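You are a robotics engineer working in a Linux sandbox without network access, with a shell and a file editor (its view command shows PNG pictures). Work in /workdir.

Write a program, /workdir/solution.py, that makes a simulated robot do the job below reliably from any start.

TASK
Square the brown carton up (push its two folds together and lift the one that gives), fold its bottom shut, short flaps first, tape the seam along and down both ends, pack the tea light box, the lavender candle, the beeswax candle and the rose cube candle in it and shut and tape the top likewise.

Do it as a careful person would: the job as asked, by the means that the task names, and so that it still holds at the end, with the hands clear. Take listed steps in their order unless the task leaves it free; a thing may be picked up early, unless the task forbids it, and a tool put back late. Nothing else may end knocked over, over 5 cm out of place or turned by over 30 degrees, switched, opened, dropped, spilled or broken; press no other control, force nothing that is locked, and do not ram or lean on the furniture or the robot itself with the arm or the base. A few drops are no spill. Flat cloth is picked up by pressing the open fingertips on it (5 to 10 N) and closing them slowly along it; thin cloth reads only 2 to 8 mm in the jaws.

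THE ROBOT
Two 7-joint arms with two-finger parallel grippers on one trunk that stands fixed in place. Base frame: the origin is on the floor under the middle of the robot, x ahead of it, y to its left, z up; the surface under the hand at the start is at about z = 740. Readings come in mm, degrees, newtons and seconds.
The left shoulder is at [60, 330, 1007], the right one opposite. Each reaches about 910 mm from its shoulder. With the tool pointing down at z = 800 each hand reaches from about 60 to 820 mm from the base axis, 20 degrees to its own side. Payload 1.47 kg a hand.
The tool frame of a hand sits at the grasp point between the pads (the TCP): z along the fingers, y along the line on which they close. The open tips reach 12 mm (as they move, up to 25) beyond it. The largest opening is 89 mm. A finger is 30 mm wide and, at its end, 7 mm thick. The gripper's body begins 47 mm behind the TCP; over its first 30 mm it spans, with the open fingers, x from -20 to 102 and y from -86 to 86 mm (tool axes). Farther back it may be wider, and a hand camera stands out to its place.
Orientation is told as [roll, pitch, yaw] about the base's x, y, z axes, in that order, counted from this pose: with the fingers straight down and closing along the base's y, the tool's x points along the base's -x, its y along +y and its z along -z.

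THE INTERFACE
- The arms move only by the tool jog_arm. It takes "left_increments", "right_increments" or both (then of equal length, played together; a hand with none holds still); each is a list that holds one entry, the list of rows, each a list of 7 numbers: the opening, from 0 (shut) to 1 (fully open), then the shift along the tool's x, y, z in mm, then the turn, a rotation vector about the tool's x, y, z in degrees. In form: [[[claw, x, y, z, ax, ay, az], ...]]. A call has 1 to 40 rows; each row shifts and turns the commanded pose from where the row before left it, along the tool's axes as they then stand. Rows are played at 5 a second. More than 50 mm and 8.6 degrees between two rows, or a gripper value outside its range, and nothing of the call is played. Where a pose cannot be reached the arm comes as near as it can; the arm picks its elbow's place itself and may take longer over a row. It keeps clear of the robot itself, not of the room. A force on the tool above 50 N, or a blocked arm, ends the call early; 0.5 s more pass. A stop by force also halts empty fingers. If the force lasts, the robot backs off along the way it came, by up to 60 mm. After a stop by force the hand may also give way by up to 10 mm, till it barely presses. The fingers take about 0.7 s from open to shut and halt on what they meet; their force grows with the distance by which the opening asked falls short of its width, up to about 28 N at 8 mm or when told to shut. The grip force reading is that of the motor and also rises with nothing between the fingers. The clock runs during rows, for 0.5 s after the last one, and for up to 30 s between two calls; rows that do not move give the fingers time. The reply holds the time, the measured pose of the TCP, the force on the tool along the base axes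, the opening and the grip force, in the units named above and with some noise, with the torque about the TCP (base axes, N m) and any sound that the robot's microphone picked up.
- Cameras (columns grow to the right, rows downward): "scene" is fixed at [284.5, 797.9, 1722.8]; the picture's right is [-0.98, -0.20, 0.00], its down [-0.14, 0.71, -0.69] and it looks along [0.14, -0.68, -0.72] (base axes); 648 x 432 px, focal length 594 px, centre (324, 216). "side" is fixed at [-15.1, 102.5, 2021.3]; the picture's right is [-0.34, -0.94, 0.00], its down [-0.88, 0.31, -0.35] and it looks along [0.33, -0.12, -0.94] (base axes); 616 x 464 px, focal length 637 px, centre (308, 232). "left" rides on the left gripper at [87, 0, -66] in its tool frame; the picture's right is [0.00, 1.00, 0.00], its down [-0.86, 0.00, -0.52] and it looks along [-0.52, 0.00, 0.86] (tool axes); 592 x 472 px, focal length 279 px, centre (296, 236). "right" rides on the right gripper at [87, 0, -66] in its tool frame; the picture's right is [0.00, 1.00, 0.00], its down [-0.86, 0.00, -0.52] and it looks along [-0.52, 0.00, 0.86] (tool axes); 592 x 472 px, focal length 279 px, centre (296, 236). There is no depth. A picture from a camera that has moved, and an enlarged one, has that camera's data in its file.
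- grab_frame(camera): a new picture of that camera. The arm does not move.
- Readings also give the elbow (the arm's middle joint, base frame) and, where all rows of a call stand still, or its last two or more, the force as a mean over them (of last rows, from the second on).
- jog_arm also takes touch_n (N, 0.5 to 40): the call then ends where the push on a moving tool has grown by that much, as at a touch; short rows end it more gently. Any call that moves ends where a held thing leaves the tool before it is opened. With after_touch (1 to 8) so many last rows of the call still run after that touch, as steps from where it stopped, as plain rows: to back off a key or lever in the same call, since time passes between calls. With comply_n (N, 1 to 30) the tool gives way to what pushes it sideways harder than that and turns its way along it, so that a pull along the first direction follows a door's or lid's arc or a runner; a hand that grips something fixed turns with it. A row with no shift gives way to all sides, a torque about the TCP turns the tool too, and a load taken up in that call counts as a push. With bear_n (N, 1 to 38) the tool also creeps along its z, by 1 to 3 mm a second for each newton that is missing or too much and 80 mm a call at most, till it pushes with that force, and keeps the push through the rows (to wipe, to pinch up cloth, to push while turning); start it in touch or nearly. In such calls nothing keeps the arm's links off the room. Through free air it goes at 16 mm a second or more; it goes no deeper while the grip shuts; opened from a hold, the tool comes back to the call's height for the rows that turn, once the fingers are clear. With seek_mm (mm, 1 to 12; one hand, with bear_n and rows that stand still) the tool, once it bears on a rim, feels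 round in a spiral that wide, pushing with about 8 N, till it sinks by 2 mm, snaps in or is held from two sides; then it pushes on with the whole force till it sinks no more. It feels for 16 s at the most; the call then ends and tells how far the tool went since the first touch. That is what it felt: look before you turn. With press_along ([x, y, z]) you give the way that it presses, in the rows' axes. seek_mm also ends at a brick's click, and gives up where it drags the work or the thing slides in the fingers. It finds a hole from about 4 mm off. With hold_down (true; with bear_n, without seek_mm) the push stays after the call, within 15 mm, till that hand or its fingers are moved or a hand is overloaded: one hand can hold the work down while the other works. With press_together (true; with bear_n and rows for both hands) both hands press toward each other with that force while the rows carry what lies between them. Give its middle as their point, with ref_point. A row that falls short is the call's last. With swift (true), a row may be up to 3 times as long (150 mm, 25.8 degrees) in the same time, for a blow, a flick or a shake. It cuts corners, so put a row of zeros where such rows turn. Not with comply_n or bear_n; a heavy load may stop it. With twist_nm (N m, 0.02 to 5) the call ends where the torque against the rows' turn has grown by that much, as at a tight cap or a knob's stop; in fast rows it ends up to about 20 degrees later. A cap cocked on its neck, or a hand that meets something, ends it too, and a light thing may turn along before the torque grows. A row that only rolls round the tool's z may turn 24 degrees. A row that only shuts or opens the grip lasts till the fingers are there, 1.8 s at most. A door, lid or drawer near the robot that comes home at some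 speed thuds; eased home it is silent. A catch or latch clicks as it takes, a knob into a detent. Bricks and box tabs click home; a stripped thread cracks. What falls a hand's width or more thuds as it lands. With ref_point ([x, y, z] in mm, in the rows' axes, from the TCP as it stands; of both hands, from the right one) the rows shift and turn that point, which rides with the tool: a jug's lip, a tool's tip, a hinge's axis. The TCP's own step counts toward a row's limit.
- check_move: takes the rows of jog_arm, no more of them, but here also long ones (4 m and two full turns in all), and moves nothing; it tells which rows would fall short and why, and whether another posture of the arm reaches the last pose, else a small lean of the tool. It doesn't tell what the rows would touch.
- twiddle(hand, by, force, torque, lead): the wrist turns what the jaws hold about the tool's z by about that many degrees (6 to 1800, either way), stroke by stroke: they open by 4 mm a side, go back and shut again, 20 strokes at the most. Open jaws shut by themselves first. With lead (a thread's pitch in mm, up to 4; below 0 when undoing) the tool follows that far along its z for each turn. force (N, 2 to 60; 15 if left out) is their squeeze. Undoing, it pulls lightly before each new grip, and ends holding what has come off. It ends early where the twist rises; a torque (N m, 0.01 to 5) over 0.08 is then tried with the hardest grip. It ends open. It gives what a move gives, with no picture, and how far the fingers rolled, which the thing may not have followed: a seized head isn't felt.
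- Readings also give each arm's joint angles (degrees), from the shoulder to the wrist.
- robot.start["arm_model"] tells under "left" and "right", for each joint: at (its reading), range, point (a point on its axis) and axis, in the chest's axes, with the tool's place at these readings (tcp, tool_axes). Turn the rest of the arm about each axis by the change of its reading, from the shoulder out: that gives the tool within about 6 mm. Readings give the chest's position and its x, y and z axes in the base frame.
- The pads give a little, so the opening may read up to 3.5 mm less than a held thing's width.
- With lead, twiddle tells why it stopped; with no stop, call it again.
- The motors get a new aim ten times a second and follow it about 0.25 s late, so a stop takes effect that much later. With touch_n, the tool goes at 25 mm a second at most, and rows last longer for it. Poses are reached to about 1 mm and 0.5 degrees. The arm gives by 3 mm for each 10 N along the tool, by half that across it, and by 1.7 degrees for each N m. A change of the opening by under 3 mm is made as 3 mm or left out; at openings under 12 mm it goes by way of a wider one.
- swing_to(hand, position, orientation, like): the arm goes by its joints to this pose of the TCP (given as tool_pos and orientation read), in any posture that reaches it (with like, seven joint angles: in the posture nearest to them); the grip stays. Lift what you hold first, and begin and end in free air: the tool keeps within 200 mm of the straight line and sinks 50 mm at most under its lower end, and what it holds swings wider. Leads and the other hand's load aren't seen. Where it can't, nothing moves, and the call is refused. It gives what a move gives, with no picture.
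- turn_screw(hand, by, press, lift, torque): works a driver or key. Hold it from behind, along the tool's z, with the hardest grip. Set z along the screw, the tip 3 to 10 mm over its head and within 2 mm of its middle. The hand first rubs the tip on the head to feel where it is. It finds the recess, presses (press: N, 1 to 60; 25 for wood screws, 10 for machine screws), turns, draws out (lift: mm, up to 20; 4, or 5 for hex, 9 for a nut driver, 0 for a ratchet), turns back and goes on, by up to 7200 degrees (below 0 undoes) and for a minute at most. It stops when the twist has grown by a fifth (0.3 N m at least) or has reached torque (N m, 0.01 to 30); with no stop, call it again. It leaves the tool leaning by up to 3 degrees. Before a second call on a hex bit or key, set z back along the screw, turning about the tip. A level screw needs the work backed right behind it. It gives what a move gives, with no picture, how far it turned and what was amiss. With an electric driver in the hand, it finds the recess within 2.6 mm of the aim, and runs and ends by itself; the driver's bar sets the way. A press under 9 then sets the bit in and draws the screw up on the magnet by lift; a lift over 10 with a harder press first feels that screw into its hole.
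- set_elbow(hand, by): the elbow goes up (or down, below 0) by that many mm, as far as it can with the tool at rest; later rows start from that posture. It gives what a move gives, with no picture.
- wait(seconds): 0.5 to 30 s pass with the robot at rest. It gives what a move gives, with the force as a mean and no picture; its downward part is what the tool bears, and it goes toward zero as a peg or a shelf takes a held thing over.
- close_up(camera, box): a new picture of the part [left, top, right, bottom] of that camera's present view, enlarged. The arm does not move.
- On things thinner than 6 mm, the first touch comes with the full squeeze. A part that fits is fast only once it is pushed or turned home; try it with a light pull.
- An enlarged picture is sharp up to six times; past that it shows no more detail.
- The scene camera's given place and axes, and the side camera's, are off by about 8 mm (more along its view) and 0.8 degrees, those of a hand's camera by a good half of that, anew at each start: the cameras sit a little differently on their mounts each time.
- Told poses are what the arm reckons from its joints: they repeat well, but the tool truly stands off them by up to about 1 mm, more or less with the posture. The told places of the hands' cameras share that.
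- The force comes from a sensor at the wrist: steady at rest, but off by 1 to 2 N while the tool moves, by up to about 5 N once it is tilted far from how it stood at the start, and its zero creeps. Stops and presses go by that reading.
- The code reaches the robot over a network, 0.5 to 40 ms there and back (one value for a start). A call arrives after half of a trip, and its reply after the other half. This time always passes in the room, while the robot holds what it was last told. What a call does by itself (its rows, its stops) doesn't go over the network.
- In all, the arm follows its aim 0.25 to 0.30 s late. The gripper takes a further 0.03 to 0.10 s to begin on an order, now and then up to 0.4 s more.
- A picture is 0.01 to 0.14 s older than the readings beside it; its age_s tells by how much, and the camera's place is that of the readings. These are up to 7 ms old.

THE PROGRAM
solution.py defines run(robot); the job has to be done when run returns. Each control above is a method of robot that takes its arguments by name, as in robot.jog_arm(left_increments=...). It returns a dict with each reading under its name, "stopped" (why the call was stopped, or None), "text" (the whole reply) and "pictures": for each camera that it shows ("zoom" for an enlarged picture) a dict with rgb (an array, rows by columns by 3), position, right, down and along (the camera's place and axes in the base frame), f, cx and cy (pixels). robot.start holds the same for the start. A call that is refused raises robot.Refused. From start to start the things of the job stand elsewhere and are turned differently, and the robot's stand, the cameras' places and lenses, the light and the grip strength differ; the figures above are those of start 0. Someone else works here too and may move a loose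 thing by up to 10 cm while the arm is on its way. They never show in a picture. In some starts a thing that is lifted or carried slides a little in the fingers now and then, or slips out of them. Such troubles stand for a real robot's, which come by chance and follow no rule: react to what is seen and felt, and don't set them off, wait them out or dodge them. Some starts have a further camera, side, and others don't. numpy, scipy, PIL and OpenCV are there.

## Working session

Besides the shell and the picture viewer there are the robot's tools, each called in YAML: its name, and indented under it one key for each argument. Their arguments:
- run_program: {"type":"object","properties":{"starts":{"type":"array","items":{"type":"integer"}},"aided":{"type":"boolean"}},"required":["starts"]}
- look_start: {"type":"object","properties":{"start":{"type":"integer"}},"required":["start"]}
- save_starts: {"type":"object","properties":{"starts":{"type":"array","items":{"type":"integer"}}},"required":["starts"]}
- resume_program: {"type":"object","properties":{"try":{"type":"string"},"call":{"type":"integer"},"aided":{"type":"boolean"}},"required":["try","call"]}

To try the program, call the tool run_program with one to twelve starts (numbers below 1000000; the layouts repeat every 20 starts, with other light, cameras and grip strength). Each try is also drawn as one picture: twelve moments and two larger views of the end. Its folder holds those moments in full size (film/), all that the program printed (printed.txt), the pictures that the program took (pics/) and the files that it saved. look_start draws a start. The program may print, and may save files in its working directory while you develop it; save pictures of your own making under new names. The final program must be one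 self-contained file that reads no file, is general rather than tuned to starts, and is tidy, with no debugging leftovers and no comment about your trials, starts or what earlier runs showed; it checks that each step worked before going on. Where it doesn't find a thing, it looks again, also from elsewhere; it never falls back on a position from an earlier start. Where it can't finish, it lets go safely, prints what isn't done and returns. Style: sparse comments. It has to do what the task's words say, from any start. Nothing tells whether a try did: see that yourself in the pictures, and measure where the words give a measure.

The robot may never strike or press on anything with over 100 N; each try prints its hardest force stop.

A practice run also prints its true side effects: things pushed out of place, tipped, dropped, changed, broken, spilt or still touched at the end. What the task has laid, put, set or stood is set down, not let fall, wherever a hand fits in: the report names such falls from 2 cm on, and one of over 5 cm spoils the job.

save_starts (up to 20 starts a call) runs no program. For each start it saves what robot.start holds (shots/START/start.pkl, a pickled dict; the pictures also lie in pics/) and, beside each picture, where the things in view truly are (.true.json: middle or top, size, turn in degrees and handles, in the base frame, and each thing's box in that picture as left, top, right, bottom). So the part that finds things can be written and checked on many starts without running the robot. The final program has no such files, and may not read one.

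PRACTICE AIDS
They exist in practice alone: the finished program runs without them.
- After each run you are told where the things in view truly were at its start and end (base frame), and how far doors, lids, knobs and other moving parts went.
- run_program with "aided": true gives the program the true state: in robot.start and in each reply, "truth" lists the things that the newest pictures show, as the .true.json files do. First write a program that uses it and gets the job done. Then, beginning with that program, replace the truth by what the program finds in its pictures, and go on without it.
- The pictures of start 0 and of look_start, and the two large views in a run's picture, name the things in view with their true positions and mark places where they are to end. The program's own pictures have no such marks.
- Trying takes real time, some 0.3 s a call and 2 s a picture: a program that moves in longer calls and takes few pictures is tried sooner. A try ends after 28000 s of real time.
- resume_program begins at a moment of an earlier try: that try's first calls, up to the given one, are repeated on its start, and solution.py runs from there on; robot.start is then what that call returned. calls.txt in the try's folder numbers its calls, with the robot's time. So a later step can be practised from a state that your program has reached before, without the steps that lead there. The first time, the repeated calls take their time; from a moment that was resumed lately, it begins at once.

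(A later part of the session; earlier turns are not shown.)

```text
truly, parts that move: brown carton back wall turns from 90 (shut) to 0 (open) degrees: 178 at the start, 45.5 to 178 on the way, 91 at the end; brown carton back bottom flap turns from 90 (shut) to 0 (open) degrees: 0 at the start, 0 to 90.4 on the way, 90.1 at the end; brown carton right wall turns from 90 (shut) to 0 (open) degrees: 2 at the start, 2 to 134.5 on the way, 89 at the end; brown carton right bottom flap turns from 90 (shut) to 0 (open) degrees: -0 at the start, -0 to 148 on the way, 89.7 at the end; brown carton back top flap turns from 90 (shut) to 0 (open) degrees: 0 at the start, -133.1 to 87.1 on the way, 33.1 at the end; brown carton right top flap turns from 90 (shut) to 0 (open) degrees: -0 at the start, -0.8 to 146.5 on the way, 88.4 at the end; brown carton front bottom flap turns from 90 (shut) to 0 (open) degrees: 0 at the start, 0 to 90.4 on the way, 90.1 at the end; brown carton left wall turns from 90 (shut) to 0 (open) degrees: 2 at the start, 2 to 134.5 on the way, 89 at the end
Trouble: the gun has slipped out of the fingers
Trouble: the gun is not where it was
Trouble: the gun is not where it was
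Trouble: the gun is not where it was
Trouble: the gun is not where it was
Trouble: the gun is not where it was
Not done: tape the top; put the tape gun back

start 3013: the program ran to its end; ended at 1062 s after 541 calls; force stops 0; side effects: none; picture: runs/068_start3013/film.png
truly, at the start (base frame, mm): brown carton middle [383.0, 10.0, 742.0], turned -74.0 degrees; tea light box middle [468.0, 184.0, 758.0], turned -130.0 degrees; brown carton inside top [340.0, -2.0, 808.0], turned -74.0 degrees; lavender candle middle [334.0, 212.0, 760.0], turned 129.0 degrees; beeswax candle middle [642.0, 255.0, 757.0], turned -75.0 degrees; rose cube candle middle [586.0, 145.0, 758.0], turned 69.0 degrees; brown carton back wall middle [418.0, -115.0, 750.0], turned to 178.0 degrees (shut 90.0, open 0.0); brown carton back top flap middle [499.0, -93.0, 750.0], turned to 0.0 degrees (shut 90.0, open 0.0); brown carton right wall middle [426.0, -145.0, 744.0], turned to 2.0 degrees (shut 90.0, open 0.0); brown carton right top flap middle [503.0, -123.0, 744.0], turned to -0.0 degrees (shut 90.0, open 0.0); brown carton back bottom flap middle [337.0, -138.0, 750.0], turned to 0.0 degrees (shut 90.0, open 0.0); brown carton right bottom flap middle [349.0, -166.0, 744.0], turned to -0.0 degrees (shut 90.0, open 0.0); brown carton front top flap middle [463.0, 32.0, 742.0], turned to 0.0 degrees (shut 90.0, open 0.0); red tape gun middle [450.0, -303.0, 769.0], turned -10.0 degrees; brown carton left wall middle [375.0, 39.0, 748.0], turned to 2.0 degrees (shut 90.0, open 0.0); brown carton left top flap middle [451.0, 60.0, 748.0], turned to 0.0 degrees (shut 90.0, open 0.0)
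truly, at the end (base frame, mm): brown carton middle [527.0, -71.0, 792.0], turned -71.0 degrees; tea light box middle [449.0, -27.0, 765.0], turned -160.0 degrees; brown carton inside top [464.0, -93.0, 748.0], turned -71.0 degrees; lavender candle middle [495.0, -88.0, 765.0], turned 86.0 degrees; beeswax candle middle [434.0, -102.0, 761.0], turned -55.0 degrees; rose cube candle middle [481.0, -156.0, 765.0], turned 110.0 degrees; brown carton right top flap middle [485.0, -155.0, 839.0], turned to 90.3 degrees (shut 90.0, open 0.0); red tape gun middle [450.0, -303.0, 769.0], turned -9.0 degrees; brown carton right wall middle [496.0, -186.0, 792.0], turned to 88.8 degrees (shut 90.0, open 0.0); brown carton back top flap middle [433.0, -107.0, 843.0], turned to 90.4 degrees (shut 90.0, open 0.0); brown carton front top flap middle [496.0, -82.0, 843.0], turned to 90.4 degrees (shut 90.0, open 0.0); brown wax sponge middle [518.0, -461.0, 747.0], turned 0.0 degrees; brown carton back wall middle [402.0, -118.0, 792.0], turned to 91.2 degrees (shut 90.0, open 0.0); yellow wax sponge middle [360.0, -461.0, 747.0], turned 0.0 degrees; brown carton left top flap middle [444.0, -34.0, 839.0], turned to 90.4 degrees (shut 90.0, open 0.0); brown carton back bottom flap middle [433.0, -107.0, 742.0], turned to 90.0 degrees (shut 90.0, open 0.0)
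truly, parts that move: brown carton back wall turns from 90 (shut) to 0 (open) degrees: 178 at the start, 47.1 to 178 on the way, 91.2 at the end; brown carton back top flap turns from 90 (shut) to 0 (open) degrees: 0 at the start, -132.2 to 90.4 on the way, 90.4 at the end; brown carton right wall turns from 90 (shut) to 0 (open) degrees: 2 at the start, 2 to 132.9 on the way, 88.8 at the end; brown carton right top flap turns from 90 (shut) to 0 (open) degrees: -0 at the start, -0.5 to 146.5 on the way, 90.3 at the end; brown carton back bottom flap turns from 90 (shut) to 0 (open) degrees: 0 at the start, 0 to 90.4 on the way, 90 at the end; brown carton right bottom flap turns from 90 (shut) to 0 (open) degrees: -0 at the start, -0 to 149.3 on the way, 89.7 at the end; brown carton front top flap turns from 90 (shut) to 0 (open) degrees: 0 at the start, -123.8 to 90.4 on the way, 90.4 at the end; brown carton left wall turns from 90 (shut) to 0 (open) degrees: 2 at the start, 2 to 132.9 on the way, 88.8 at the end
The carton is packed and taped.

start 3014: the program ran to its end; ended at 1248 s after 638 calls; force stops 0; side effects: none; picture: runs/068_start3014/film.png
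truly, at the start (base frame, mm): brown carton middle [373.0, -116.0, 742.0], turned -88.0 degrees; tea light box middle [550.0, -125.0, 758.0], turned 152.0 degrees; brown carton inside top [328.0, -117.0, 808.0], turned -88.0 degrees; lavender candle middle [325.0, 79.0, 760.0], turned 134.0 degrees; beeswax candle middle [483.0, 58.0, 757.0], turned -147.0 degrees; rose cube candle middle [550.0, -20.0, 758.0], turned 177.0 degrees; brown carton back wall middle [378.0, -245.0, 750.0], turned to 178.0 degrees (shut 90.0, open 0.0); brown carton back top flap middle [462.0, -242.0, 750.0], turned to 0.0 degrees (shut 90.0, open 0.0); brown carton right wall middle [379.0, -276.0, 744.0], turned to 2.0 degrees (shut 90.0, open 0.0); brown carton right top flap middle [459.0, -272.0, 744.0], turned to -0.0 degrees (shut 90.0, open 0.0); brown carton back bottom flap middle [294.0, -249.0, 750.0], turned to 0.0 degrees (shut 90.0, open 0.0); brown carton right bottom flap middle [299.0, -279.0, 744.0], turned to -0.0 degrees (shut 90.0, open 0.0); brown carton front top flap middle [456.0, -112.0, 742.0], turned to 0.0 degrees (shut 90.0, open 0.0); brown carton left wall middle [371.0, -86.0, 748.0], turned to 2.0 degrees (shut 90.0, open 0.0); brown carton left top flap middle [451.0, -82.0, 748.0], turned to 0.0 degrees (shut 90.0, open 0.0); brown carton front bottom flap middle [289.0, -119.0, 742.0], turned to 0.0 degrees (shut 90.0, open 0.0)
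truly, at the end (base frame, mm): brown carton middle [529.0, -154.0, 792.0], turned -71.0 degrees; tea light box middle [497.0, -241.0, 765.0], turned -161.0 degrees; brown carton inside top [466.0, -176.0, 748.0], turned -71.0 degrees; lavender candle middle [495.0, -165.0, 763.0], turned 154.0 degrees; beeswax candle middle [437.0, -192.0, 761.0], turned -134.0 degrees; rose cube candle middle [441.0, -121.0, 765.0], turned -71.0 degrees; brown carton right top flap middle [487.0, -238.0, 839.0], turned to 90.3 degrees (shut 90.0, open 0.0); brown carton back top flap middle [435.0, -190.0, 843.0], turned to 90.3 degrees (shut 90.0, open 0.0); brown carton right wall middle [498.0, -269.0, 792.0], turned to 88.9 degrees (shut 90.0, open 0.0); brown carton front top flap middle [498.0, -165.0, 843.0], turned to 90.4 degrees (shut 90.0, open 0.0); brown carton back wall middle [404.0, -200.0, 792.0], turned to 91.1 degrees (shut 90.0, open 0.0); brown carton left top flap middle [446.0, -117.0, 839.0], turned to 90.4 degrees (shut 90.0, open 0.0); red tape gun middle [426.0, -456.0, 769.0], turned 0.0 degrees; brown carton back bottom flap middle [435.0, -190.0, 742.0], turned to 90.0 degrees (shut 90.0, open 0.0); brown carton front bottom flap middle [498.0, -165.0, 742.0], turned to 90.0 degrees (shut 90.0, open 0.0); brown carton left wall middle [434.0, -86.0, 792.0], turned to 88.9 degrees (shut 90.0, open 0.0)
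truly, parts that move: brown carton back wall turns from 90 (shut) to 0 (open) degrees: 178 at the start, 46.9 to 178 on the way, 91.1 at the end; brown carton back top flap turns from 90 (shut) to 0 (open) degrees: 0 at the start, -130.5 to 90.4 on the way, 90.3 at the end; brown carton right wall turns from 90 (shut) to 0 (open) degrees: 2 at the start, 2 to 133.1 on the way, 88.9 at the end; brown carton right top flap turns from 90 (shut) to 0 (open) degrees: -0 at the start, -0.1 to 146.7 on the way, 90.3 at the end; brown carton back bottom flap turns from 90 (shut) to 0 (open) degrees: 0 at the start, 0 to 90.4 on the way, 90 at the end; brown carton right bottom flap turns from 90 (shut) to 0 (open) degrees: -0 at the start, -0 to 147.4 on the way, 89.7 at the end; brown carton front top flap turns from 90 (shut) to 0 (open) degrees: 0 at the start, -123.3 to 90.4 on the way, 90.4 at the end; brown carton left wall turns from 90 (shut) to 0 (open) degrees: 2 at the start, 2 to 133.1 on the way, 88.9 at the end
Trouble: the beeswax is not between the fingers
The carton is packed and taped.

start 3015: the program ran to its end; ended at 1362 s after 697 calls; force stops 0; side effects: none; picture: runs/068_start3015/film.png
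truly, at the start (base frame, mm): brown carton middle [433.0, -178.0, 742.0], turned -85.0 degrees; tea light box middle [425.0, 33.0, 758.0], turned 12.0 degrees; brown carton inside top [388.0, -182.0, 808.0], turned -85.0 degrees; lavender candle middle [314.0, 24.0, 760.0], turned 158.0 degrees; beeswax candle middle [532.0, 42.0, 757.0], turned -71.0 degrees; rose cube candle middle [598.0, -143.0, 758.0], turned -50.0 degrees; brown carton back wall middle [444.0, -307.0, 750.0], turned to 178.0 degrees (shut 90.0, open 0.0); brown carton right wall middle [446.0, -338.0, 744.0], turned to 2.0 degrees (shut 90.0, open 0.0); brown carton back top flap middle [527.0, -300.0, 750.0], turned to 0.0 degrees (shut 90.0, open 0.0); red tape gun middle [430.0, -481.0, 769.0], turned 6.0 degrees; brown carton right top flap middle [526.0, -331.0, 744.0], turned to -0.0 degrees (shut 90.0, open 0.0); brown carton back bottom flap middle [360.0, -315.0, 750.0], turned to 0.0 degrees (shut 90.0, open 0.0); brown carton right bottom flap middle [367.0, -344.0, 744.0], turned to -0.0 degrees (shut 90.0, open 0.0); brown carton front top flap middle [516.0, -171.0, 742.0], turned to 0.0 degrees (shut 90.0, open 0.0); brown carton left top flap middle [510.0, -141.0, 748.0], turned to 0.0 degrees (shut 90.0, open 0.0); brown carton left wall middle [430.0, -148.0, 748.0], turned to 2.0 degrees (shut 90.0, open 0.0)
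truly, at the end (base frame, mm): brown carton middle [529.0, -102.0, 792.0], turned -70.0 degrees; tea light box middle [496.0, -188.0, 765.0], turned 20.0 degrees; brown carton inside top [466.0, -124.0, 748.0], turned -70.0 degrees; lavender candle middle [495.0, -112.0, 763.0], turned 178.0 degrees; beeswax candle middle [435.0, -140.0, 761.0], turned -54.0 degrees; rose cube candle middle [441.0, -69.0, 765.0], turned 20.0 degrees; brown carton right top flap middle [488.0, -185.0, 839.0], turned to 90.7 degrees (shut 90.0, open 0.0); brown carton right wall middle [499.0, -216.0, 792.0], turned to 89.2 degrees (shut 90.0, open 0.0); brown carton back top flap middle [435.0, -137.0, 843.0], turned to 90.4 degrees (shut 90.0, open 0.0); brown carton front top flap middle [498.0, -113.0, 843.0], turned to 90.4 degrees (shut 90.0, open 0.0); red tape gun middle [430.0, -481.0, 769.0], turned 6.0 degrees; brown carton back wall middle [404.0, -148.0, 792.0], turned to 90.8 degrees (shut 90.0, open 0.0); brown carton left top flap middle [445.0, -65.0, 839.0], turned to 90.8 degrees (shut 90.0, open 0.0); brown carton back bottom flap middle [435.0, -137.0, 742.0], turned to 90.0 degrees (shut 90.0, open 0.0); brown carton front bottom flap middle [498.0, -113.0, 742.0], turned to 90.0 degrees (shut 90.0, open 0.0); brown carton left wall middle [434.0, -34.0, 792.0], turned to 89.2 degrees (shut 90.0, open 0.0)
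truly, parts that move: brown carton back wall turns from 90 (shut) to 0 (open) degrees: 178 at the start, 45.8 to 178 on the way, 90.8 at the end; brown carton right wall turns from 90 (shut) to 0 (open) degrees: 2 at the start, 2 to 134.2 on the way, 89.2 at the end; brown carton back top flap turns from 90 (shut) to 0 (open) degrees: 0 at the start, -133.7 to 90.5 on the way, 90.4 at the end; brown carton right top flap turns from 90 (shut) to 0 (open) degrees: -0 at the start, -0 to 146.7 on the way, 90.7 at the end; brown carton back bottom flap turns from 90 (shut) to 0 (open) degrees: 0 at the start, 0 to 90.4 on the way, 90 at the end; brown carton right bottom flap turns from 90 (shut) to 0 (open) degrees: -0 at the start, -0 to 148.4 on the way, 89.7 at the end; brown carton front top flap turns from 90 (shut) to 0 (open) degrees: 0 at the start, -122.7 to 90.4 on the way, 90.4 at the end; brown carton left top flap turns from 90 (shut) to 0 (open) degrees: 0 at the start, 0 to 146.5 on the way, 90.8 at the end
Trouble: the fingers do not get round the tea
Trouble: the tea has slipped out of the fingers
The carton is packed and taped.

start 3016: the program ran to its end; ended at 1223 s after 611 calls; force stops 0; side effects: none; picture: runs/068_start3016/film.png
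truly, at the start (base frame, mm): brown carton middle [592.0, -140.0, 742.0], turned -52.0 degrees; tea light box middle [499.0, 59.0, 758.0], turned 40.0 degrees; brown carton inside top [556.0, -167.0, 808.0], turned -52.0 degrees; lavender candle middle [340.0, 12.0, 760.0], turned 0.0 degrees; beeswax candle middle [715.0, -6.0, 757.0], turned -37.0 degrees; rose cube candle middle [669.0, 80.0, 758.0], turned 126.0 degrees; brown carton back bottom flap middle [605.0, -294.0, 750.0], turned to 0.0 degrees (shut 90.0, open 0.0); brown carton right bottom flap middle [626.0, -316.0, 744.0], turned to -0.0 degrees (shut 90.0, open 0.0); brown carton front bottom flap middle [525.0, -191.0, 742.0], turned to 0.0 degrees (shut 90.0, open 0.0); brown carton back wall middle [671.0, -243.0, 750.0], turned to 178.0 degrees (shut 90.0, open 0.0); brown carton left bottom flap middle [510.0, -165.0, 748.0], turned to 0.0 degrees (shut 90.0, open 0.0); brown carton right wall middle [689.0, -267.0, 744.0], turned to 2.0 degrees (shut 90.0, open 0.0); brown carton left wall middle [573.0, -116.0, 748.0], turned to 2.0 degrees (shut 90.0, open 0.0); brown carton back top flap middle [737.0, -192.0, 750.0], turned to 0.0 degrees (shut 90.0, open 0.0); brown carton front top flap middle [658.0, -89.0, 742.0], turned to 0.0 degrees (shut 90.0, open 0.0); brown carton left top flap middle [636.0, -67.0, 748.0], turned to 0.0 degrees (shut 90.0, open 0.0)
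truly, at the end (base frame, mm): brown carton middle [580.0, -102.0, 792.0], turned -70.0 degrees; tea light box middle [503.0, -59.0, 765.0], turned -159.0 degrees; brown carton inside top [518.0, -126.0, 748.0], turned -70.0 degrees; lavender candle middle [546.0, -118.0, 763.0], turned 23.0 degrees; beeswax candle middle [485.0, -134.0, 761.0], turned -15.0 degrees; rose cube candle middle [535.0, -187.0, 765.0], turned 110.0 degrees; room door lever middle [531.0, 548.0, 1021.0], turned to -0.0 degrees (shut 0.0, open 40.0); brown carton right top flap middle [540.0, -187.0, 839.0], turned to 90.4 degrees (shut 90.0, open 0.0); brown carton back top flap middle [487.0, -140.0, 843.0], turned to 90.4 degrees (shut 90.0, open 0.0); brown carton right wall middle [552.0, -218.0, 792.0], turned to 89.0 degrees (shut 90.0, open 0.0); brown carton front top flap middle [549.0, -114.0, 843.0], turned to 90.4 degrees (shut 90.0, open 0.0); brown carton back wall middle [456.0, -151.0, 792.0], turned to 91.0 degrees (shut 90.0, open 0.0); brown carton left top flap middle [496.0, -67.0, 839.0], turned to 90.3 degrees (shut 90.0, open 0.0); brown carton back bottom flap middle [487.0, -140.0, 742.0], turned to 90.0 degrees (shut 90.0, open 0.0); brown carton front bottom flap middle [549.0, -114.0, 742.0], turned to 90.0 degrees (shut 90.0, open 0.0); brown carton left wall middle [484.0, -36.0, 792.0], turned to 89.0 degrees (shut 90.0, open 0.0)
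truly, parts that move: brown carton back bottom flap turns from 90 (shut) to 0 (open) degrees: 0 at the start, 0 to 90.4 on the way, 90 at the end; brown carton right bottom flap turns from 90 (shut) to 0 (open) degrees: -0 at the start, -0 to 149.7 on the way, 89.7 at the end; brown carton front bottom flap turns from 90 (shut) to 0 (open) degrees: 0 at the start, 0 to 90.4 on the way, 90 at the end; brown carton back wall turns from 90 (shut) to 0 (open) degrees: 178 at the start, 46.5 to 178 on the way, 91 at the end; brown carton left bottom flap turns from 90 (shut) to 0 (open) degrees: 0 at the start, 0 to 150.1 on the way, 89.7 at the end; brown carton right wall turns from 90 (shut) to 0 (open) degrees: 2 at the start, 2 to 133.5 on the way, 89 at the end; brown carton left wall turns from 90 (shut) to 0 (open) degrees: 2 at the start, 2 to 133.5 on the way, 89 at the end; brown carton back top flap turns from 90 (shut) to 0 (open) degrees: 0 at the start, -132.3 to 90.5 on the way, 90.4 at the end
Trouble: the fingers do not get round the lavender
Trouble: out of the arms' reach
The carton is packed and taped.

start 3017: the program ran to its end; ended at 807 s after 463 calls; force stops 0; side effects: none; picture: runs/068_start3017/film.png
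truly, at the start (base frame, mm): brown carton middle [385.0, 28.0, 742.0], turned -102.0 degrees; tea light box middle [573.0, -32.0, 758.0], turned 152.0 degrees; brown carton inside top [341.0, 38.0, 808.0], turned -102.0 degrees; lavender candle middle [260.0, 151.0, 760.0], turned 150.0 degrees; beeswax candle middle [258.0, 250.0, 757.0], turned -64.0 degrees; rose cube candle middle [572.0, 156.0, 758.0], turned -141.0 degrees; brown carton back wall middle [357.0, -99.0, 750.0], turned to 178.0 degrees (shut 90.0, open 0.0); brown carton back top flap middle [439.0, -117.0, 750.0], turned to 0.0 degrees (shut 90.0, open 0.0); brown carton right wall middle [351.0, -128.0, 744.0], turned to 2.0 degrees (shut 90.0, open 0.0); brown carton left wall middle [391.0, 58.0, 748.0], turned to 2.0 degrees (shut 90.0, open 0.0); brown carton back bottom flap middle [275.0, -81.0, 750.0], turned to 0.0 degrees (shut 90.0, open 0.0); brown carton right top flap middle [429.0, -145.0, 744.0], turned to -0.0 degrees (shut 90.0, open 0.0); brown carton front top flap middle [467.0, 10.0, 742.0], turned to 0.0 degrees (shut 90.0, open 0.0); brown carton left top flap middle [469.0, 41.0, 748.0], turned to 0.0 degrees (shut 90.0, open 0.0); brown carton right bottom flap middle [273.0, -111.0, 744.0], turned to -0.0 degrees (shut 90.0, open 0.0); brown carton front bottom flap middle [303.0, 46.0, 742.0], turned to 0.0 degrees (shut 90.0, open 0.0)
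truly, at the end (base frame, mm): brown carton middle [528.0, -81.0, 792.0], turned -71.0 degrees; tea light box middle [496.0, -166.0, 765.0], turned -161.0 degrees; brown carton inside top [465.0, -103.0, 748.0], turned -71.0 degrees; lavender candle middle [491.0, -92.0, 764.0], turned 138.0 degrees; beeswax candle middle [292.0, 180.0, 757.0], turned -65.0 degrees; rose cube candle middle [572.0, 156.0, 758.0], turned -141.0 degrees; brown carton right top flap middle [497.0, -195.0, 872.0], turned to 0.0 degrees (shut 90.0, open 0.0); brown carton right wall middle [497.0, -195.0, 792.0], turned to 89.4 degrees (shut 90.0, open 0.0); red tape gun middle [535.0, -334.0, 769.0], turned -6.0 degrees; brown carton back top flap middle [372.0, -137.0, 849.0], turned to -78.9 degrees (shut 90.0, open 0.0); brown wax sponge middle [468.0, -461.0, 747.0], turned 0.0 degrees; brown carton back wall middle [402.0, -127.0, 792.0], turned to 90.6 degrees (shut 90.0, open 0.0); brown carton front top flap middle [558.0, -71.0, 852.0], turned to -73.7 degrees (shut 90.0, open 0.0); brown carton right bottom flap middle [486.0, -164.0, 746.0], turned to 89.9 degrees (shut 90.0, open 0.0); yellow wax sponge middle [310.0, -461.0, 747.0], turned 0.0 degrees; brown carton left top flap middle [433.0, -13.0, 872.0], turned to 0.0 degrees (shut 90.0, open 0.0)
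truly, parts that move: brown carton back wall turns from 90 (shut) to 0 (open) degrees: 178 at the start, 46.6 to 178 on the way, 90.6 at the end; brown carton back top flap turns from 90 (shut) to 0 (open) degrees: 0 at the start, -132.3 to 3.3 on the way, -78.9 at the end; brown carton right wall turns from 90 (shut) to 0 (open) degrees: 2 at the start, 2 to 133.4 on the way, 89.4 at the end; brown carton left wall turns from 90 (shut) to 0 (open) degrees: 2 at the start, 2 to 133.4 on the way, 89.4 at the end; brown carton back bottom flap turns from 90 (shut) to 0 (open) degrees: 0 at the start, 0 to 90.4 on the way, 90.3 at the end; brown carton right top flap turns from 90 (shut) to 0 (open) degrees: -0 at the start, -0 to -0 on the way, 0 at the end; brown carton front top flap turns from 90 (shut) to 0 (open) degrees: 0 at the start, -124.1 to 1.8 on the way, -73.7 at the end; brown carton left top flap turns from 90 (shut) to 0 (open) degrees: 0 at the start, 0 to 0 on the way, 0 at the end
Trouble: the beeswax is not between the fingers
Trouble: the left arm cannot change its posture
Trouble: the left arm cannot change its posture
Trouble: the left arm cannot change its posture
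Trouble: the left arm cannot change its posture
Trouble: the left arm cannot change its posture
Trouble: the left arm cannot change its posture
Not done: pack the beeswax; pack the rose; fold the top's short flaps; fold the top's long flaps; tape the top; put the tape gun back

start 3018: the program ran to its end; ended at 1164 s after 594 calls; force stops 0; side effects: none; picture: runs/068_start3018/film.png
truly, at the start (base frame, mm): brown carton middle [313.0, -204.0, 742.0], turned -75.0 degrees; tea light box middle [323.0, -23.0, 758.0], turned -76.0 degrees; brown carton inside top [270.0, -215.0, 808.0], turned -75.0 degrees; lavender candle middle [212.0, -22.0, 760.0], turned -160.0 degrees; beeswax candle middle [447.0, 12.0, 757.0], turned 116.0 degrees; rose cube candle middle [542.0, -34.0, 758.0], turned 132.0 degrees; brown carton back wall middle [347.0, -329.0, 750.0], turned to 178.0 degrees (shut 90.0, open 0.0); brown carton back top flap middle [428.0, -308.0, 750.0], turned to 0.0 degrees (shut 90.0, open 0.0); brown carton left top flap middle [383.0, -154.0, 748.0], turned to 0.0 degrees (shut 90.0, open 0.0); brown carton front top flap middle [394.0, -182.0, 742.0], turned to 0.0 degrees (shut 90.0, open 0.0); brown carton left wall middle [306.0, -174.0, 748.0], turned to 2.0 degrees (shut 90.0, open 0.0); brown carton back bottom flap middle [265.0, -351.0, 750.0], turned to 0.0 degrees (shut 90.0, open 0.0); brown carton front bottom flap middle [232.0, -225.0, 742.0], turned to 0.0 degrees (shut 90.0, open 0.0); brown carton left bottom flap middle [228.0, -195.0, 748.0], turned to 0.0 degrees (shut 90.0, open 0.0); red tape gun middle [430.0, -481.0, 769.0], turned 9.0 degrees; carton leaflet middle [756.0, -185.0, 873.0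], turned -87.0 degrees
truly, at the end (base frame, mm): brown carton middle [530.0, -102.0, 792.0], turned -70.0 degrees; tea light box middle [454.0, -58.0, 765.0], turned 20.0 degrees; brown carton inside top [468.0, -124.0, 748.0], turned -70.0 degrees; lavender candle middle [498.0, -116.0, 763.0], turned -140.0 degrees; beeswax candle middle [435.0, -134.0, 761.0], turned 137.0 degrees; rose cube candle middle [486.0, -184.0, 765.0], turned 110.0 degrees; brown carton right top flap middle [489.0, -186.0, 839.0], turned to 90.3 degrees (shut 90.0, open 0.0); brown carton right wall middle [501.0, -217.0, 792.0], turned to 88.4 degrees (shut 90.0, open 0.0); brown carton back top flap middle [437.0, -139.0, 843.0], turned to 90.4 degrees (shut 90.0, open 0.0); brown carton front top flap middle [499.0, -113.0, 843.0], turned to 90.4 degrees (shut 90.0, open 0.0); red tape gun middle [430.0, -481.0, 769.0], turned 8.0 degrees; brown carton back wall middle [406.0, -150.0, 792.0], turned to 91.6 degrees (shut 90.0, open 0.0); brown carton left top flap middle [447.0, -66.0, 839.0], turned to 90.5 degrees (shut 90.0, open 0.0); brown carton back bottom flap middle [437.0, -139.0, 742.0], turned to 90.0 degrees (shut 90.0, open 0.0); brown carton front bottom flap middle [499.0, -113.0, 742.0], turned to 90.0 degrees (shut 90.0, open 0.0); carton leaflet middle [756.0, -185.0, 873.0], turned -87.0 degrees
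truly, parts that move: brown carton back wall turns from 90 (shut) to 0 (open) degrees: 178 at the start, 46.3 to 178 on the way, 91.6 at the end; brown carton back top flap turns from 90 (shut) to 0 (open) degrees: 0 at the start, -133.1 to 90.4 on the way, 90.4 at the end; brown carton left top flap turns from 90 (shut) to 0 (open) degrees: 0 at the start, 0 to 146.7 on the way, 90.5 at the end; brown carton front top flap turns from 90 (shut) to 0 (open) degrees: 0 at the start, -121.8 to 90.4 on the way, 90.4 at the end; brown carton left wall turns from 90 (shut) to 0 (open) degrees: 2 at the start, 2 to 133.7 on the way, 88.4 at the end; brown carton back bottom flap turns from 90 (shut) to 0 (open) degrees: 0 at the start, 0 to 90.4 on the way, 90 at the end; brown carton front bottom flap turns from 90 (shut) to 0 (open) degrees: 0 at the start, 0 to 90.4 on the way, 90 at the end; brown carton left bottom flap turns from 90 (shut) to 0 (open) degrees: 0 at the start, 0 to 150.2 on the way, 89.7 at the end
The carton is packed and taped.

start 3019: the program ran to its end; ended at 1165 s after 595 calls; force stops 0; side effects: none; picture: runs/068_start3019/film.png
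truly, at the start (base frame, mm): brown carton middle [365.0, -32.0, 742.0], turned -95.0 degrees; tea light box middle [575.0, 173.0, 758.0], turned -15.0 degrees; brown carton inside top [320.0, -28.0, 808.0], turned -95.0 degrees; lavender candle middle [340.0, 121.0, 760.0], turned -101.0 degrees; beeswax candle middle [451.0, 120.0, 757.0], turned 93.0 degrees; rose cube candle middle [538.0, -102.0, 758.0], turned -143.0 degrees; brown carton back top flap middle [437.0, -169.0, 750.0], turned to 0.0 degrees (shut 90.0, open 0.0); brown carton back wall middle [353.0, -162.0, 750.0], turned to 178.0 degrees (shut 90.0, open 0.0); brown carton right wall middle [350.0, -192.0, 744.0], turned to 2.0 degrees (shut 90.0, open 0.0); brown carton back bottom flap middle [270.0, -154.0, 750.0], turned to 0.0 degrees (shut 90.0, open 0.0); brown carton front top flap middle [448.0, -40.0, 742.0], turned to 0.0 degrees (shut 90.0, open 0.0); red tape gun middle [444.0, -384.0, 769.0], turned -4.0 degrees; brown carton left top flap middle [447.0, -10.0, 748.0], turned to 0.0 degrees (shut 90.0, open 0.0); brown carton left wall middle [367.0, -3.0, 748.0], turned to 2.0 degrees (shut 90.0, open 0.0); brown carton front bottom flap middle [281.0, -25.0, 742.0], turned to 0.0 degrees (shut 90.0, open 0.0); brown carton left bottom flap middle [288.0, 5.0, 748.0], turned to 0.0 degrees (shut 90.0, open 0.0)
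truly, at the end (base frame, mm): brown carton middle [538.0, -93.0, 792.0], turned -70.0 degrees; tea light box middle [506.0, -177.0, 765.0], turned 20.0 degrees; brown carton inside top [475.0, -115.0, 748.0], turned -70.0 degrees; lavender candle middle [503.0, -103.0, 764.0], turned -111.0 degrees; beeswax candle middle [446.0, -133.0, 761.0], turned 112.0 degrees; rose cube candle middle [450.0, -61.0, 765.0], turned -71.0 degrees; brown carton right top flap middle [496.0, -176.0, 839.0], turned to 90.2 degrees (shut 90.0, open 0.0); red tape gun middle [444.0, -385.0, 769.0], turned -4.0 degrees; brown carton right wall middle [508.0, -207.0, 792.0], turned to 89.1 degrees (shut 90.0, open 0.0); brown carton back top flap middle [444.0, -128.0, 843.0], turned to 90.4 degrees (shut 90.0, open 0.0); brown carton front top flap middle [506.0, -104.0, 843.0], turned to 90.4 degrees (shut 90.0, open 0.0); brown carton back wall middle [413.0, -139.0, 792.0], turned to 90.9 degrees (shut 90.0, open 0.0); brown carton left top flap middle [454.0, -56.0, 839.0], turned to 90.2 degrees (shut 90.0, open 0.0); brown wax sponge middle [518.0, -511.0, 747.0], turned 0.0 degrees; brown carton back bottom flap middle [444.0, -128.0, 742.0], turned to 90.0 degrees (shut 90.0, open 0.0); yellow wax sponge middle [360.0, -511.0, 747.0], turned 0.0 degrees
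truly, parts that move: brown carton back top flap turns from 90 (shut) to 0 (open) degrees: 0 at the start, -132.6 to 90.4 on the way, 90.4 at the end; brown carton back wall turns from 90 (shut) to 0 (open) degrees: 178 at the start, 47.2 to 178 on the way, 90.9 at the end; brown carton right wall turns from 90 (shut) to 0 (open) degrees: 2 at the start, 2 to 132.8 on the way, 89.1 at the end; brown carton back bottom flap turns from 90 (shut) to 0 (open) degrees: 0 at the start, 0 to 90.5 on the way, 90 at the end; brown carton front top flap turns from 90 (shut) to 0 (open) degrees: 0 at the start, -123.5 to 90.4 on the way, 90.4 at the end; brown carton left top flap turns from 90 (shut) to 0 (open) degrees: 0 at the start, 0 to 146.5 on the way, 90.2 at the end; brown carton left wall turns from 90 (shut) to 0 (open) degrees: 2 at the start, 2 to 132.8 on the way, 89.1 at the end; brown carton front bottom flap turns from 90 (shut) to 0 (open) degrees: 0 at the start, 0 to 90.5 on the way, 90 at the end
The carton is packed and taped.
```

```bash
cd /workdir; ls runs/068_start3012 runs/068_start3012/pics | tail -40; tail -45 runs/068_start3017/calls.txt | cut -c1-330
```

```text
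586_right.json
586_right.png
594_right.json
594_right.png
600_left.json
600_left.png
601_right.json
601_right.png
603_left.json
603_left.png
604_right.json
604_right.png
606_left.json
606_left.png
607_right.json
607_right.png
609_left.json
609_left.png
610_right.json
610_right.png
617_right.json
617_right.png
624_left.json
624_left.png
625_right.json
625_right.png
627_left.json
627_left.png
628_right.json
628_right.png
630_left.json
630_left.png
631_right.json
631_right.png
633_left.json
633_left.png
634_right.json
634_right.png
641_right.json
641_right.png
371 731.9 s jog_arm
372 733.8 s jog_arm
373 735.7 s jog_arm
374 739.9 s jog_arm
375 739.9 s grab_frame
376 741.6 s jog_arm
377 742.6 s wait
378 749.0 s jog_arm
379 750.0 s wait
380 750.7 s jog_arm
381 753.6 s jog_arm
382 755.7 s jog_arm
383 755.7 s grab_frame
384 758.9 s jog_arm
385 762.9 s swing_to
386 763.9 s wait
387 765.6 s jog_arm
388 770.1 s jog_arm
389 770.1 s grab_frame
390 771.5 s jog_arm
391 772.5 s wait
392 774.9 s jog_arm
393 776.6 s jog_arm
394 778.3 s jog_arm
395 780.5 s jog_arm
396 781.5 s wait
397 782.5 s wait
398 783.4 s jog_arm
399 784.4 s wait
400 785.4 s wait
401 786.3 s jog_arm
402 787.3 s wait
403 788.4 s wait
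404 789.3 s jog_arm
405 790.3 s wait
406 791.3 s wait
407 792.2 s jog_arm
408 793.2 s wait
409 794.2 s wait
410 795.1 s jog_arm
411 796.1 s wait
412 797.1 s wait
413 802.7 s jog_arm
414 805.8 s swing_to
415 806.8 s wait
```

```bash
cd /workdir && sed -n 30,360p src/10_core.py
```

```text
    pass


class Slipped(Trouble):
    pass


# ---------------------------------------------------------------- geometry

def vec(*values):
    return np.array(values, float)


def unit(v):
    return np.asarray(v, float) / np.linalg.norm(v)


def sin(degrees):
    return np.sin(np.radians(degrees))


def cos(degrees):
    return np.cos(np.radians(degrees))


def heading(v):
    return float(np.degrees(np.arctan2(v[1], v[0])))


def wrap(degrees, period=360.0):
    return (degrees + period / 2) % period - period / 2


def turn(axis, degrees):
    x, y, z = unit(axis)
    k = np.array([[0, -z, y], [z, 0, -x], [-y, x, 0]])
    return np.eye(3) + sin(degrees) * k + (1 - cos(degrees)) * k @ k


def rotvec(R):
    return Rotation.from_matrix(R).as_rotvec(degrees=True)


def from_rotvec(v):
    return Rotation.from_rotvec(v, degrees=True).as_matrix()


def tool_axes(z, x):
    z = unit(z)
    x = unit(x - z * (z @ x))
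    return np.column_stack([x, np.cross(z, x), z])


def leaning(x, toward, tilt):
    """Tool axes of a hand that points down, its wrist leaning toward a level direction."""
    return tool_axes(-Z * cos(tilt) - toward * sin(tilt), x)


def level(degrees):
    return vec(cos(degrees), sin(degrees), 0)


def tip(opening):
    """How far the fingertips reach beyond the TCP."""
    return np.sqrt(55 ** 2 - (opening / 2 - 9) ** 2) - 30


def against(point, normal, R, opening):
    """Pose and opening that set the fingertips on a surface."""
    stand_off = 15 * abs(normal @ R[:, 0]) + (opening / 2 + 7) * abs(normal @ R[:, 1])
    return point + normal * stand_off - R[:, 2] * tip(opening), R, opening


def reach(hand, points):
    """Level distance from the hand's shoulder."""
    return np.linalg.norm((points - SHOULDER[hand])[..., :2], axis=-1)


def lean_and_yaw(R):
    axis = np.cross(-Z, R[:, 2])
    lean = axis * np.degrees(np.arctan2(np.linalg.norm(axis), -R[2, 2])) / max(np.linalg.norm(axis), 1e-9)
    return lean, heading(from_rotvec(-lean) @ R[:, 0])


class Chain:
    """Kinematics of one arm, for many postures at once."""

    def __init__(self, model, chest):
        self.at = np.array(model["at"])
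        self.low, self.high = np.array(model["range"], float).T
        self.low[3] = 25.0
        self.points = np.array(model["point"]) + chest
        self.axes = np.array([unit(a) for a in model["axis"]])
        self.skews = [np.cross(np.eye(3), axis) for axis in self.axes]
        self.tcp = np.array(model["tcp"]) + chest
        self.tool = Rotation.from_matrix(np.array(model["tool_axes"]).T).as_matrix()

    def forward(self, Q):
        R, t = np.tile(np.eye(3), (len(Q), 1, 1)), np.zeros((len(Q), 3))
        points, axes = [], []
        for point, axis, k, angle in zip(self.points, self.axes, self.skews, (Q - self.at).T[..., None, None]):
            points.append(R @ point + t)
            axes.append(R @ axis)
            R = R @ (np.eye(3) + sin(angle) * k + (1 - cos(angle)) * (k @ k))
            t = points[-1] - R @ point
        return R @ self.tcp + t, R @ self.tool, np.stack(points, 1), np.stack(axes, 1)

    def solve(self, p, R, Q, steps):
        """The postures nearest to Q that reach the pose, and how much play each of them has."""
        for _ in range(steps):
            here, turned, points, axes = self.forward(Q)
            error = np.c_[(p - here) / 300, Rotation.from_matrix(R @ turned.transpose(0, 2, 1)).as_rotvec()]
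            J = np.concatenate([np.cross(axes, here[:, None] - points) / 300, axes], 2)
            metric = J.transpose(0, 2, 1) @ J + 1e-4 * np.eye(6)
            step = np.degrees(J @ np.linalg.solve(metric, error[..., None]))[..., 0]
            Q = np.clip(Q + step * 25 / np.maximum(np.abs(step).max(1, keepdims=True), 25), self.low, self.high)
        shoulder, elbow, wrist = points[:, 1], points[:, 3], points[:, 5]
        play = np.c_[Q - self.low, self.high - Q, (np.linalg.norm(wrist - shoulder, axis=1) - 222) / 2,
                     (elbow[:, 2] - shoulder[:, 2] + 30) / 4, (wrist[:, 2] - TABLE - 100) / 2, 0.6 * np.abs(Q[:, 5]),
                     200 * np.sqrt(np.linalg.eigvalsh(metric)[:, 0]) - 20].min(1)
        return Q, np.where(np.linalg.norm(error, axis=1) < 5e-3, play, -50.0)

    def postures(self, p, R):
        seeds = np.random.default_rng(0).uniform(self.low, self.high, (240, 7)) * vec(0.6, 0.5, 0.4, 1, 0.8, 0.5, 0.7)
        Q, play = self.solve(p, R, seeds, 35)
        return Q[(play > 10) & (np.abs(Q[:, 2]) < 95) & (Q[:, 5] > 0)]

    def rehearse(self, Q, rows):
        """The least play along these rows, from each posture."""
        least = np.full(len(Q), 30.0)
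        for p, R, _ in rows:
            live = np.flatnonzero(least > -20)
            if len(live):
                after, play = self.solve(p, R, Q[live], 3)
                least[live] = np.min([least[live], play, 60 - 2 * np.abs(after - Q[live]).max(1)], 0)
                Q[live] = after
        return least


# ---------------------------------------------------------------- motion

class Path:
    """Rows for one hand, as absolute poses and openings."""

    def __init__(self, hand, p, R, grip):
        self.hand, self.p, self.R, self.grip = hand, p, R, grip
        self.rows = []

    def row(self, p=None, R=None, opening=None):
        self.p = self.p if p is None else np.array(p, float)
        self.R = self.R if R is None else R
        self.grip = self.grip if opening is None else float(np.clip(opening / SPAN, 0, 1))
        self.rows.append((self.p, self.R, self.grip))
        return self

    def count(self, p, R, speed):
        angle = np.linalg.norm(rotvec(self.R.T @ R))
        return int(max(1, np.ceil(5 * np.linalg.norm(p - self.p) / speed), np.ceil(angle / 8)))

    def to(self, p=None, R=None, opening=None, speed=200.0, rows=None):
        p0, R0 = self.p, self.R
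        p = p0 if p is None else np.array(p, float)
        R = R0 if R is None else R
        n = max(rows or 1, self.count(p, R, speed))
        v = rotvec(R0.T @ R)
        for f in np.arange(1, n + 1) / n:
            self.row(p0 + f * (p - p0), R0 @ from_rotvec(f * v), opening)
        return self

    def by(self, shift, **options):
        return self.to(self.p + shift, **options)

    def over(self, p, R, opening=None, floor=None, speed=220.0):
        """Travel no lower than floor(pose), turning the way that keeps the wrist off its stop."""
        p0, shoulder = self.p, SHOULDER[self.hand]
        (lean0, yaw0), (lean1, yaw1) = lean_and_yaw(self.R), lean_and_yaw(R)
        middles = [heading(q - shoulder) + 40 * SIDE[self.hand] for q in (p0, p)]
        yaw0, yaw1 = (middle + wrap(yaw - middle) for middle, yaw in zip(middles, (yaw0, yaw1)))
        angle = abs(yaw1 - yaw0) + np.linalg.norm(lean1 - lean0)
        n = int(max(5 * np.linalg.norm(p - p0) / speed, angle / 8)) + 1
        for f in np.linspace(0, 1, n + 1):
            q = p0 + f * (p - p0)
            axes = from_rotvec(lean0 + f * (lean1 - lean0)) @ tool_axes(-Z, level(yaw0 + f * (yaw1 - yaw0)))
            q[2] = max(q[2], floor(q, axes))
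            self.to(q, axes, opening if f else None, speed)
        return self.to(p, speed=speed)

    def rest(self, rows, opening=None):
        for _ in range(rows):
            self.row(opening=opening)
        return self


class Body:
    """The robot, with the poses last commanded to its hands."""

    def __init__(self, robot):
        self.robot = robot
        self.last, self.heard = robot.start, []
        chest = np.array(self.last["chest position"])
        self.chain = {h: Chain(self.last["arm_model"][h], chest) for h in HANDS}
        self.at_home = {h: self.chain[h].postures(*HOME[h]) for h in HANDS}
        self.zero = {h: np.zeros(3) for h in HANDS}
        self.aim = {h: self.pose(h) for h in HANDS}
        self.grip = {h: min(1.0, self.opening(h) / SPAN) for h in HANDS}

    def pose(self, hand):
        R = Rotation.from_euler("xyz", self.last[hand + "_orientation"], degrees=True).as_matrix()
        return np.array(self.last[hand + "_tool_pos"]), R @ DOWN

    def force(self, hand):
        return np.array(self.last[hand + "_wrist_force"]) - self.zero[hand]

    def opening(self, hand):
        return self.last[hand + "_opening"]

    def grips(self, hand, width):
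        return self.opening(hand) > width - 2.5 and self.last[hand + "_gripper_force"] > 1.5

    def joints(self, hand):
        return np.array(self.last[hand + "_joint angles"])

    def take(self, reply):
        self.last = reply
        self.heard += re.findall(r"\w+", reply.get("heard") or "")

    def wait(self, seconds=0.5):
        self.take(self.robot.wait(seconds=seconds))

    def tare(self, *hands):
        """With these hands in free air: zero their force readings and take up their poses."""
        self.wait()
        for hand in hands:
            self.zero[hand] = np.array(self.last[hand + "_wrist_force"])
            self.aim[hand] = self.pose(hand)

    def unloaded(self, hand):
        p, R = self.pose(hand)
        return p - vec(0.5, 0.7, 0.4) * self.force(hand), R

    def path(self, hand):
        return Path(hand, *self.aim[hand], self.grip[hand])

    def play(self, *paths, **options):
        """Play paths together; returns why they were cut short, or None."""
        total = max(len(path.rows) for path in paths)
        for path in paths:
            path.rest(total - len(path.rows))
        self.played = 0
        while self.played < total:
            increments = {}
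            for path in paths:
                (p0, R0), rows = self.aim[path.hand], []
                for p, R, grip in path.rows[self.played:self.played + 40]:
                    rows.append([float(v) for v in (grip, *(R0.T @ (p - p0)), *rotvec(R0.T @ R))])
                    p0, R0, self.grip[path.hand] = p, R, grip
                self.aim[path.hand] = p0, R0
                increments[path.hand + "_increments"] = [rows]
            self.take(self.robot.jog_arm(**increments, **options))
            stopped = self.last["stopped"]
            row = re.search(r"row (\d+)", stopped or "")
            self.played += int(row.group(1)) if row else len(rows)
            if not stopped and any(self.astray(path.hand) for path in paths):
                self.wait()
                if any(self.astray(path.hand) for path in paths):
                    stopped = "fell short"
                    note(f"SHORT {[(h, self.aim[h][0], self.unloaded(h)[0] - self.aim[h][0], rotvec(self.aim[h][1].T @ self.pose(h)[1]), self.joints(h), self.force(h)) for h in HANDS if self.astray(h)]} {self.played}/{total}".replace("array", ""))
            if stopped:
                self.wait()
                self.aim = {hand: self.unloaded(hand) for hand in HANDS}
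                return stopped
        return None

    def astray(self, hand):
        (p, R), (p0, R0) = self.unloaded(hand), self.aim[hand]
        load = np.linalg.norm(self.force(hand))
        return np.linalg.norm(p - p0) > 6 + 0.5 * load or np.linalg.norm(rotvec(R0.T @ R)) > 4 + 0.2 * load

    def swing(self, hand, p, R, postures):
        """Go by the joints to a pose, in the first of these postures that the robot accepts."""
        angles = Rotation.from_matrix(R @ DOWN).as_euler("xyz", degrees=True)
        for like in postures[:8]:
            if np.abs(like - self.joints(hand)).max() < 3:
                return
            try:
                self.take(self.robot.swing_to(hand=hand, position=[float(v) for v in p],
                                              orientation=angles.tolist(), like=like.tolist()))
            except self.robot.Refused:
                continue
            self.tare(hand)
            return
        raise Trouble(f"the {hand} arm cannot change its posture")

    def glide(self, hand, posture):
        """Go straight through joint space, in short swings."""
        start = self.joints(hand)
        for q in np.linspace(start, posture, int(np.abs(posture - start).max() / 45) + 2)[1:]:
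            p, R = self.chain[hand].forward(q[None])[:2]
            self.swing(hand, p[0], R[0], [q])

    def ease(self, path):
        """How much play the arm can have along a path from home, and the postures to begin in, best first."""
        now = self.joints(path.hand)
        Q = np.vstack([now, self.at_home[path.hand]])
        play = self.chain[path.hand].rehearse(Q.copy(), path.rows)
        order = np.argsort(np.abs(Q - now).max(1) / 40 + np.abs(Q[:, [0, 2, 4]]).max(1) / 20 - np.minimum(play, 20))
        return play[order[0]], Q[order]

    def at_ease(self, path):
        now = self.joints(path.hand)
        return abs(now[2]) < 45 and self.chain[path.hand].rehearse(now[None], path.rows)[0] > 18

    def limber(self, paths, merits=(0,), least=0):
        """Of paths with falling merits, choose one that its arm follows well and take the posture for it; returns its index."""
        score, best = -np.inf, None
        for k, (merit, path) in enumerate(zip(merits, paths)):
            if score >= merit + 18:
                break
            play, postures = self.ease(path)
            if play >= least and merit + min(play, 18) > score:
                score, best = merit + min(play, 18), (k, path.hand, postures)
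        if best is None:
            raise OutOfReach("out of the arms' reach")
        k, hand, postures = best
        note(f"limber {hand} [{int(score - merits[k])}] {k} {int(merits[k])} {postures[0].round()}", score - merits[k] < 14)
        self.swing(hand, *HOME[hand], postures)
        return k

    def unwind(self, hand):
        Q = self.at_home[hand]
        self.swing(hand, *HOME[hand], Q[np.argsort(np.abs(Q[:, [0, 2, 4]]).max(1))])
```

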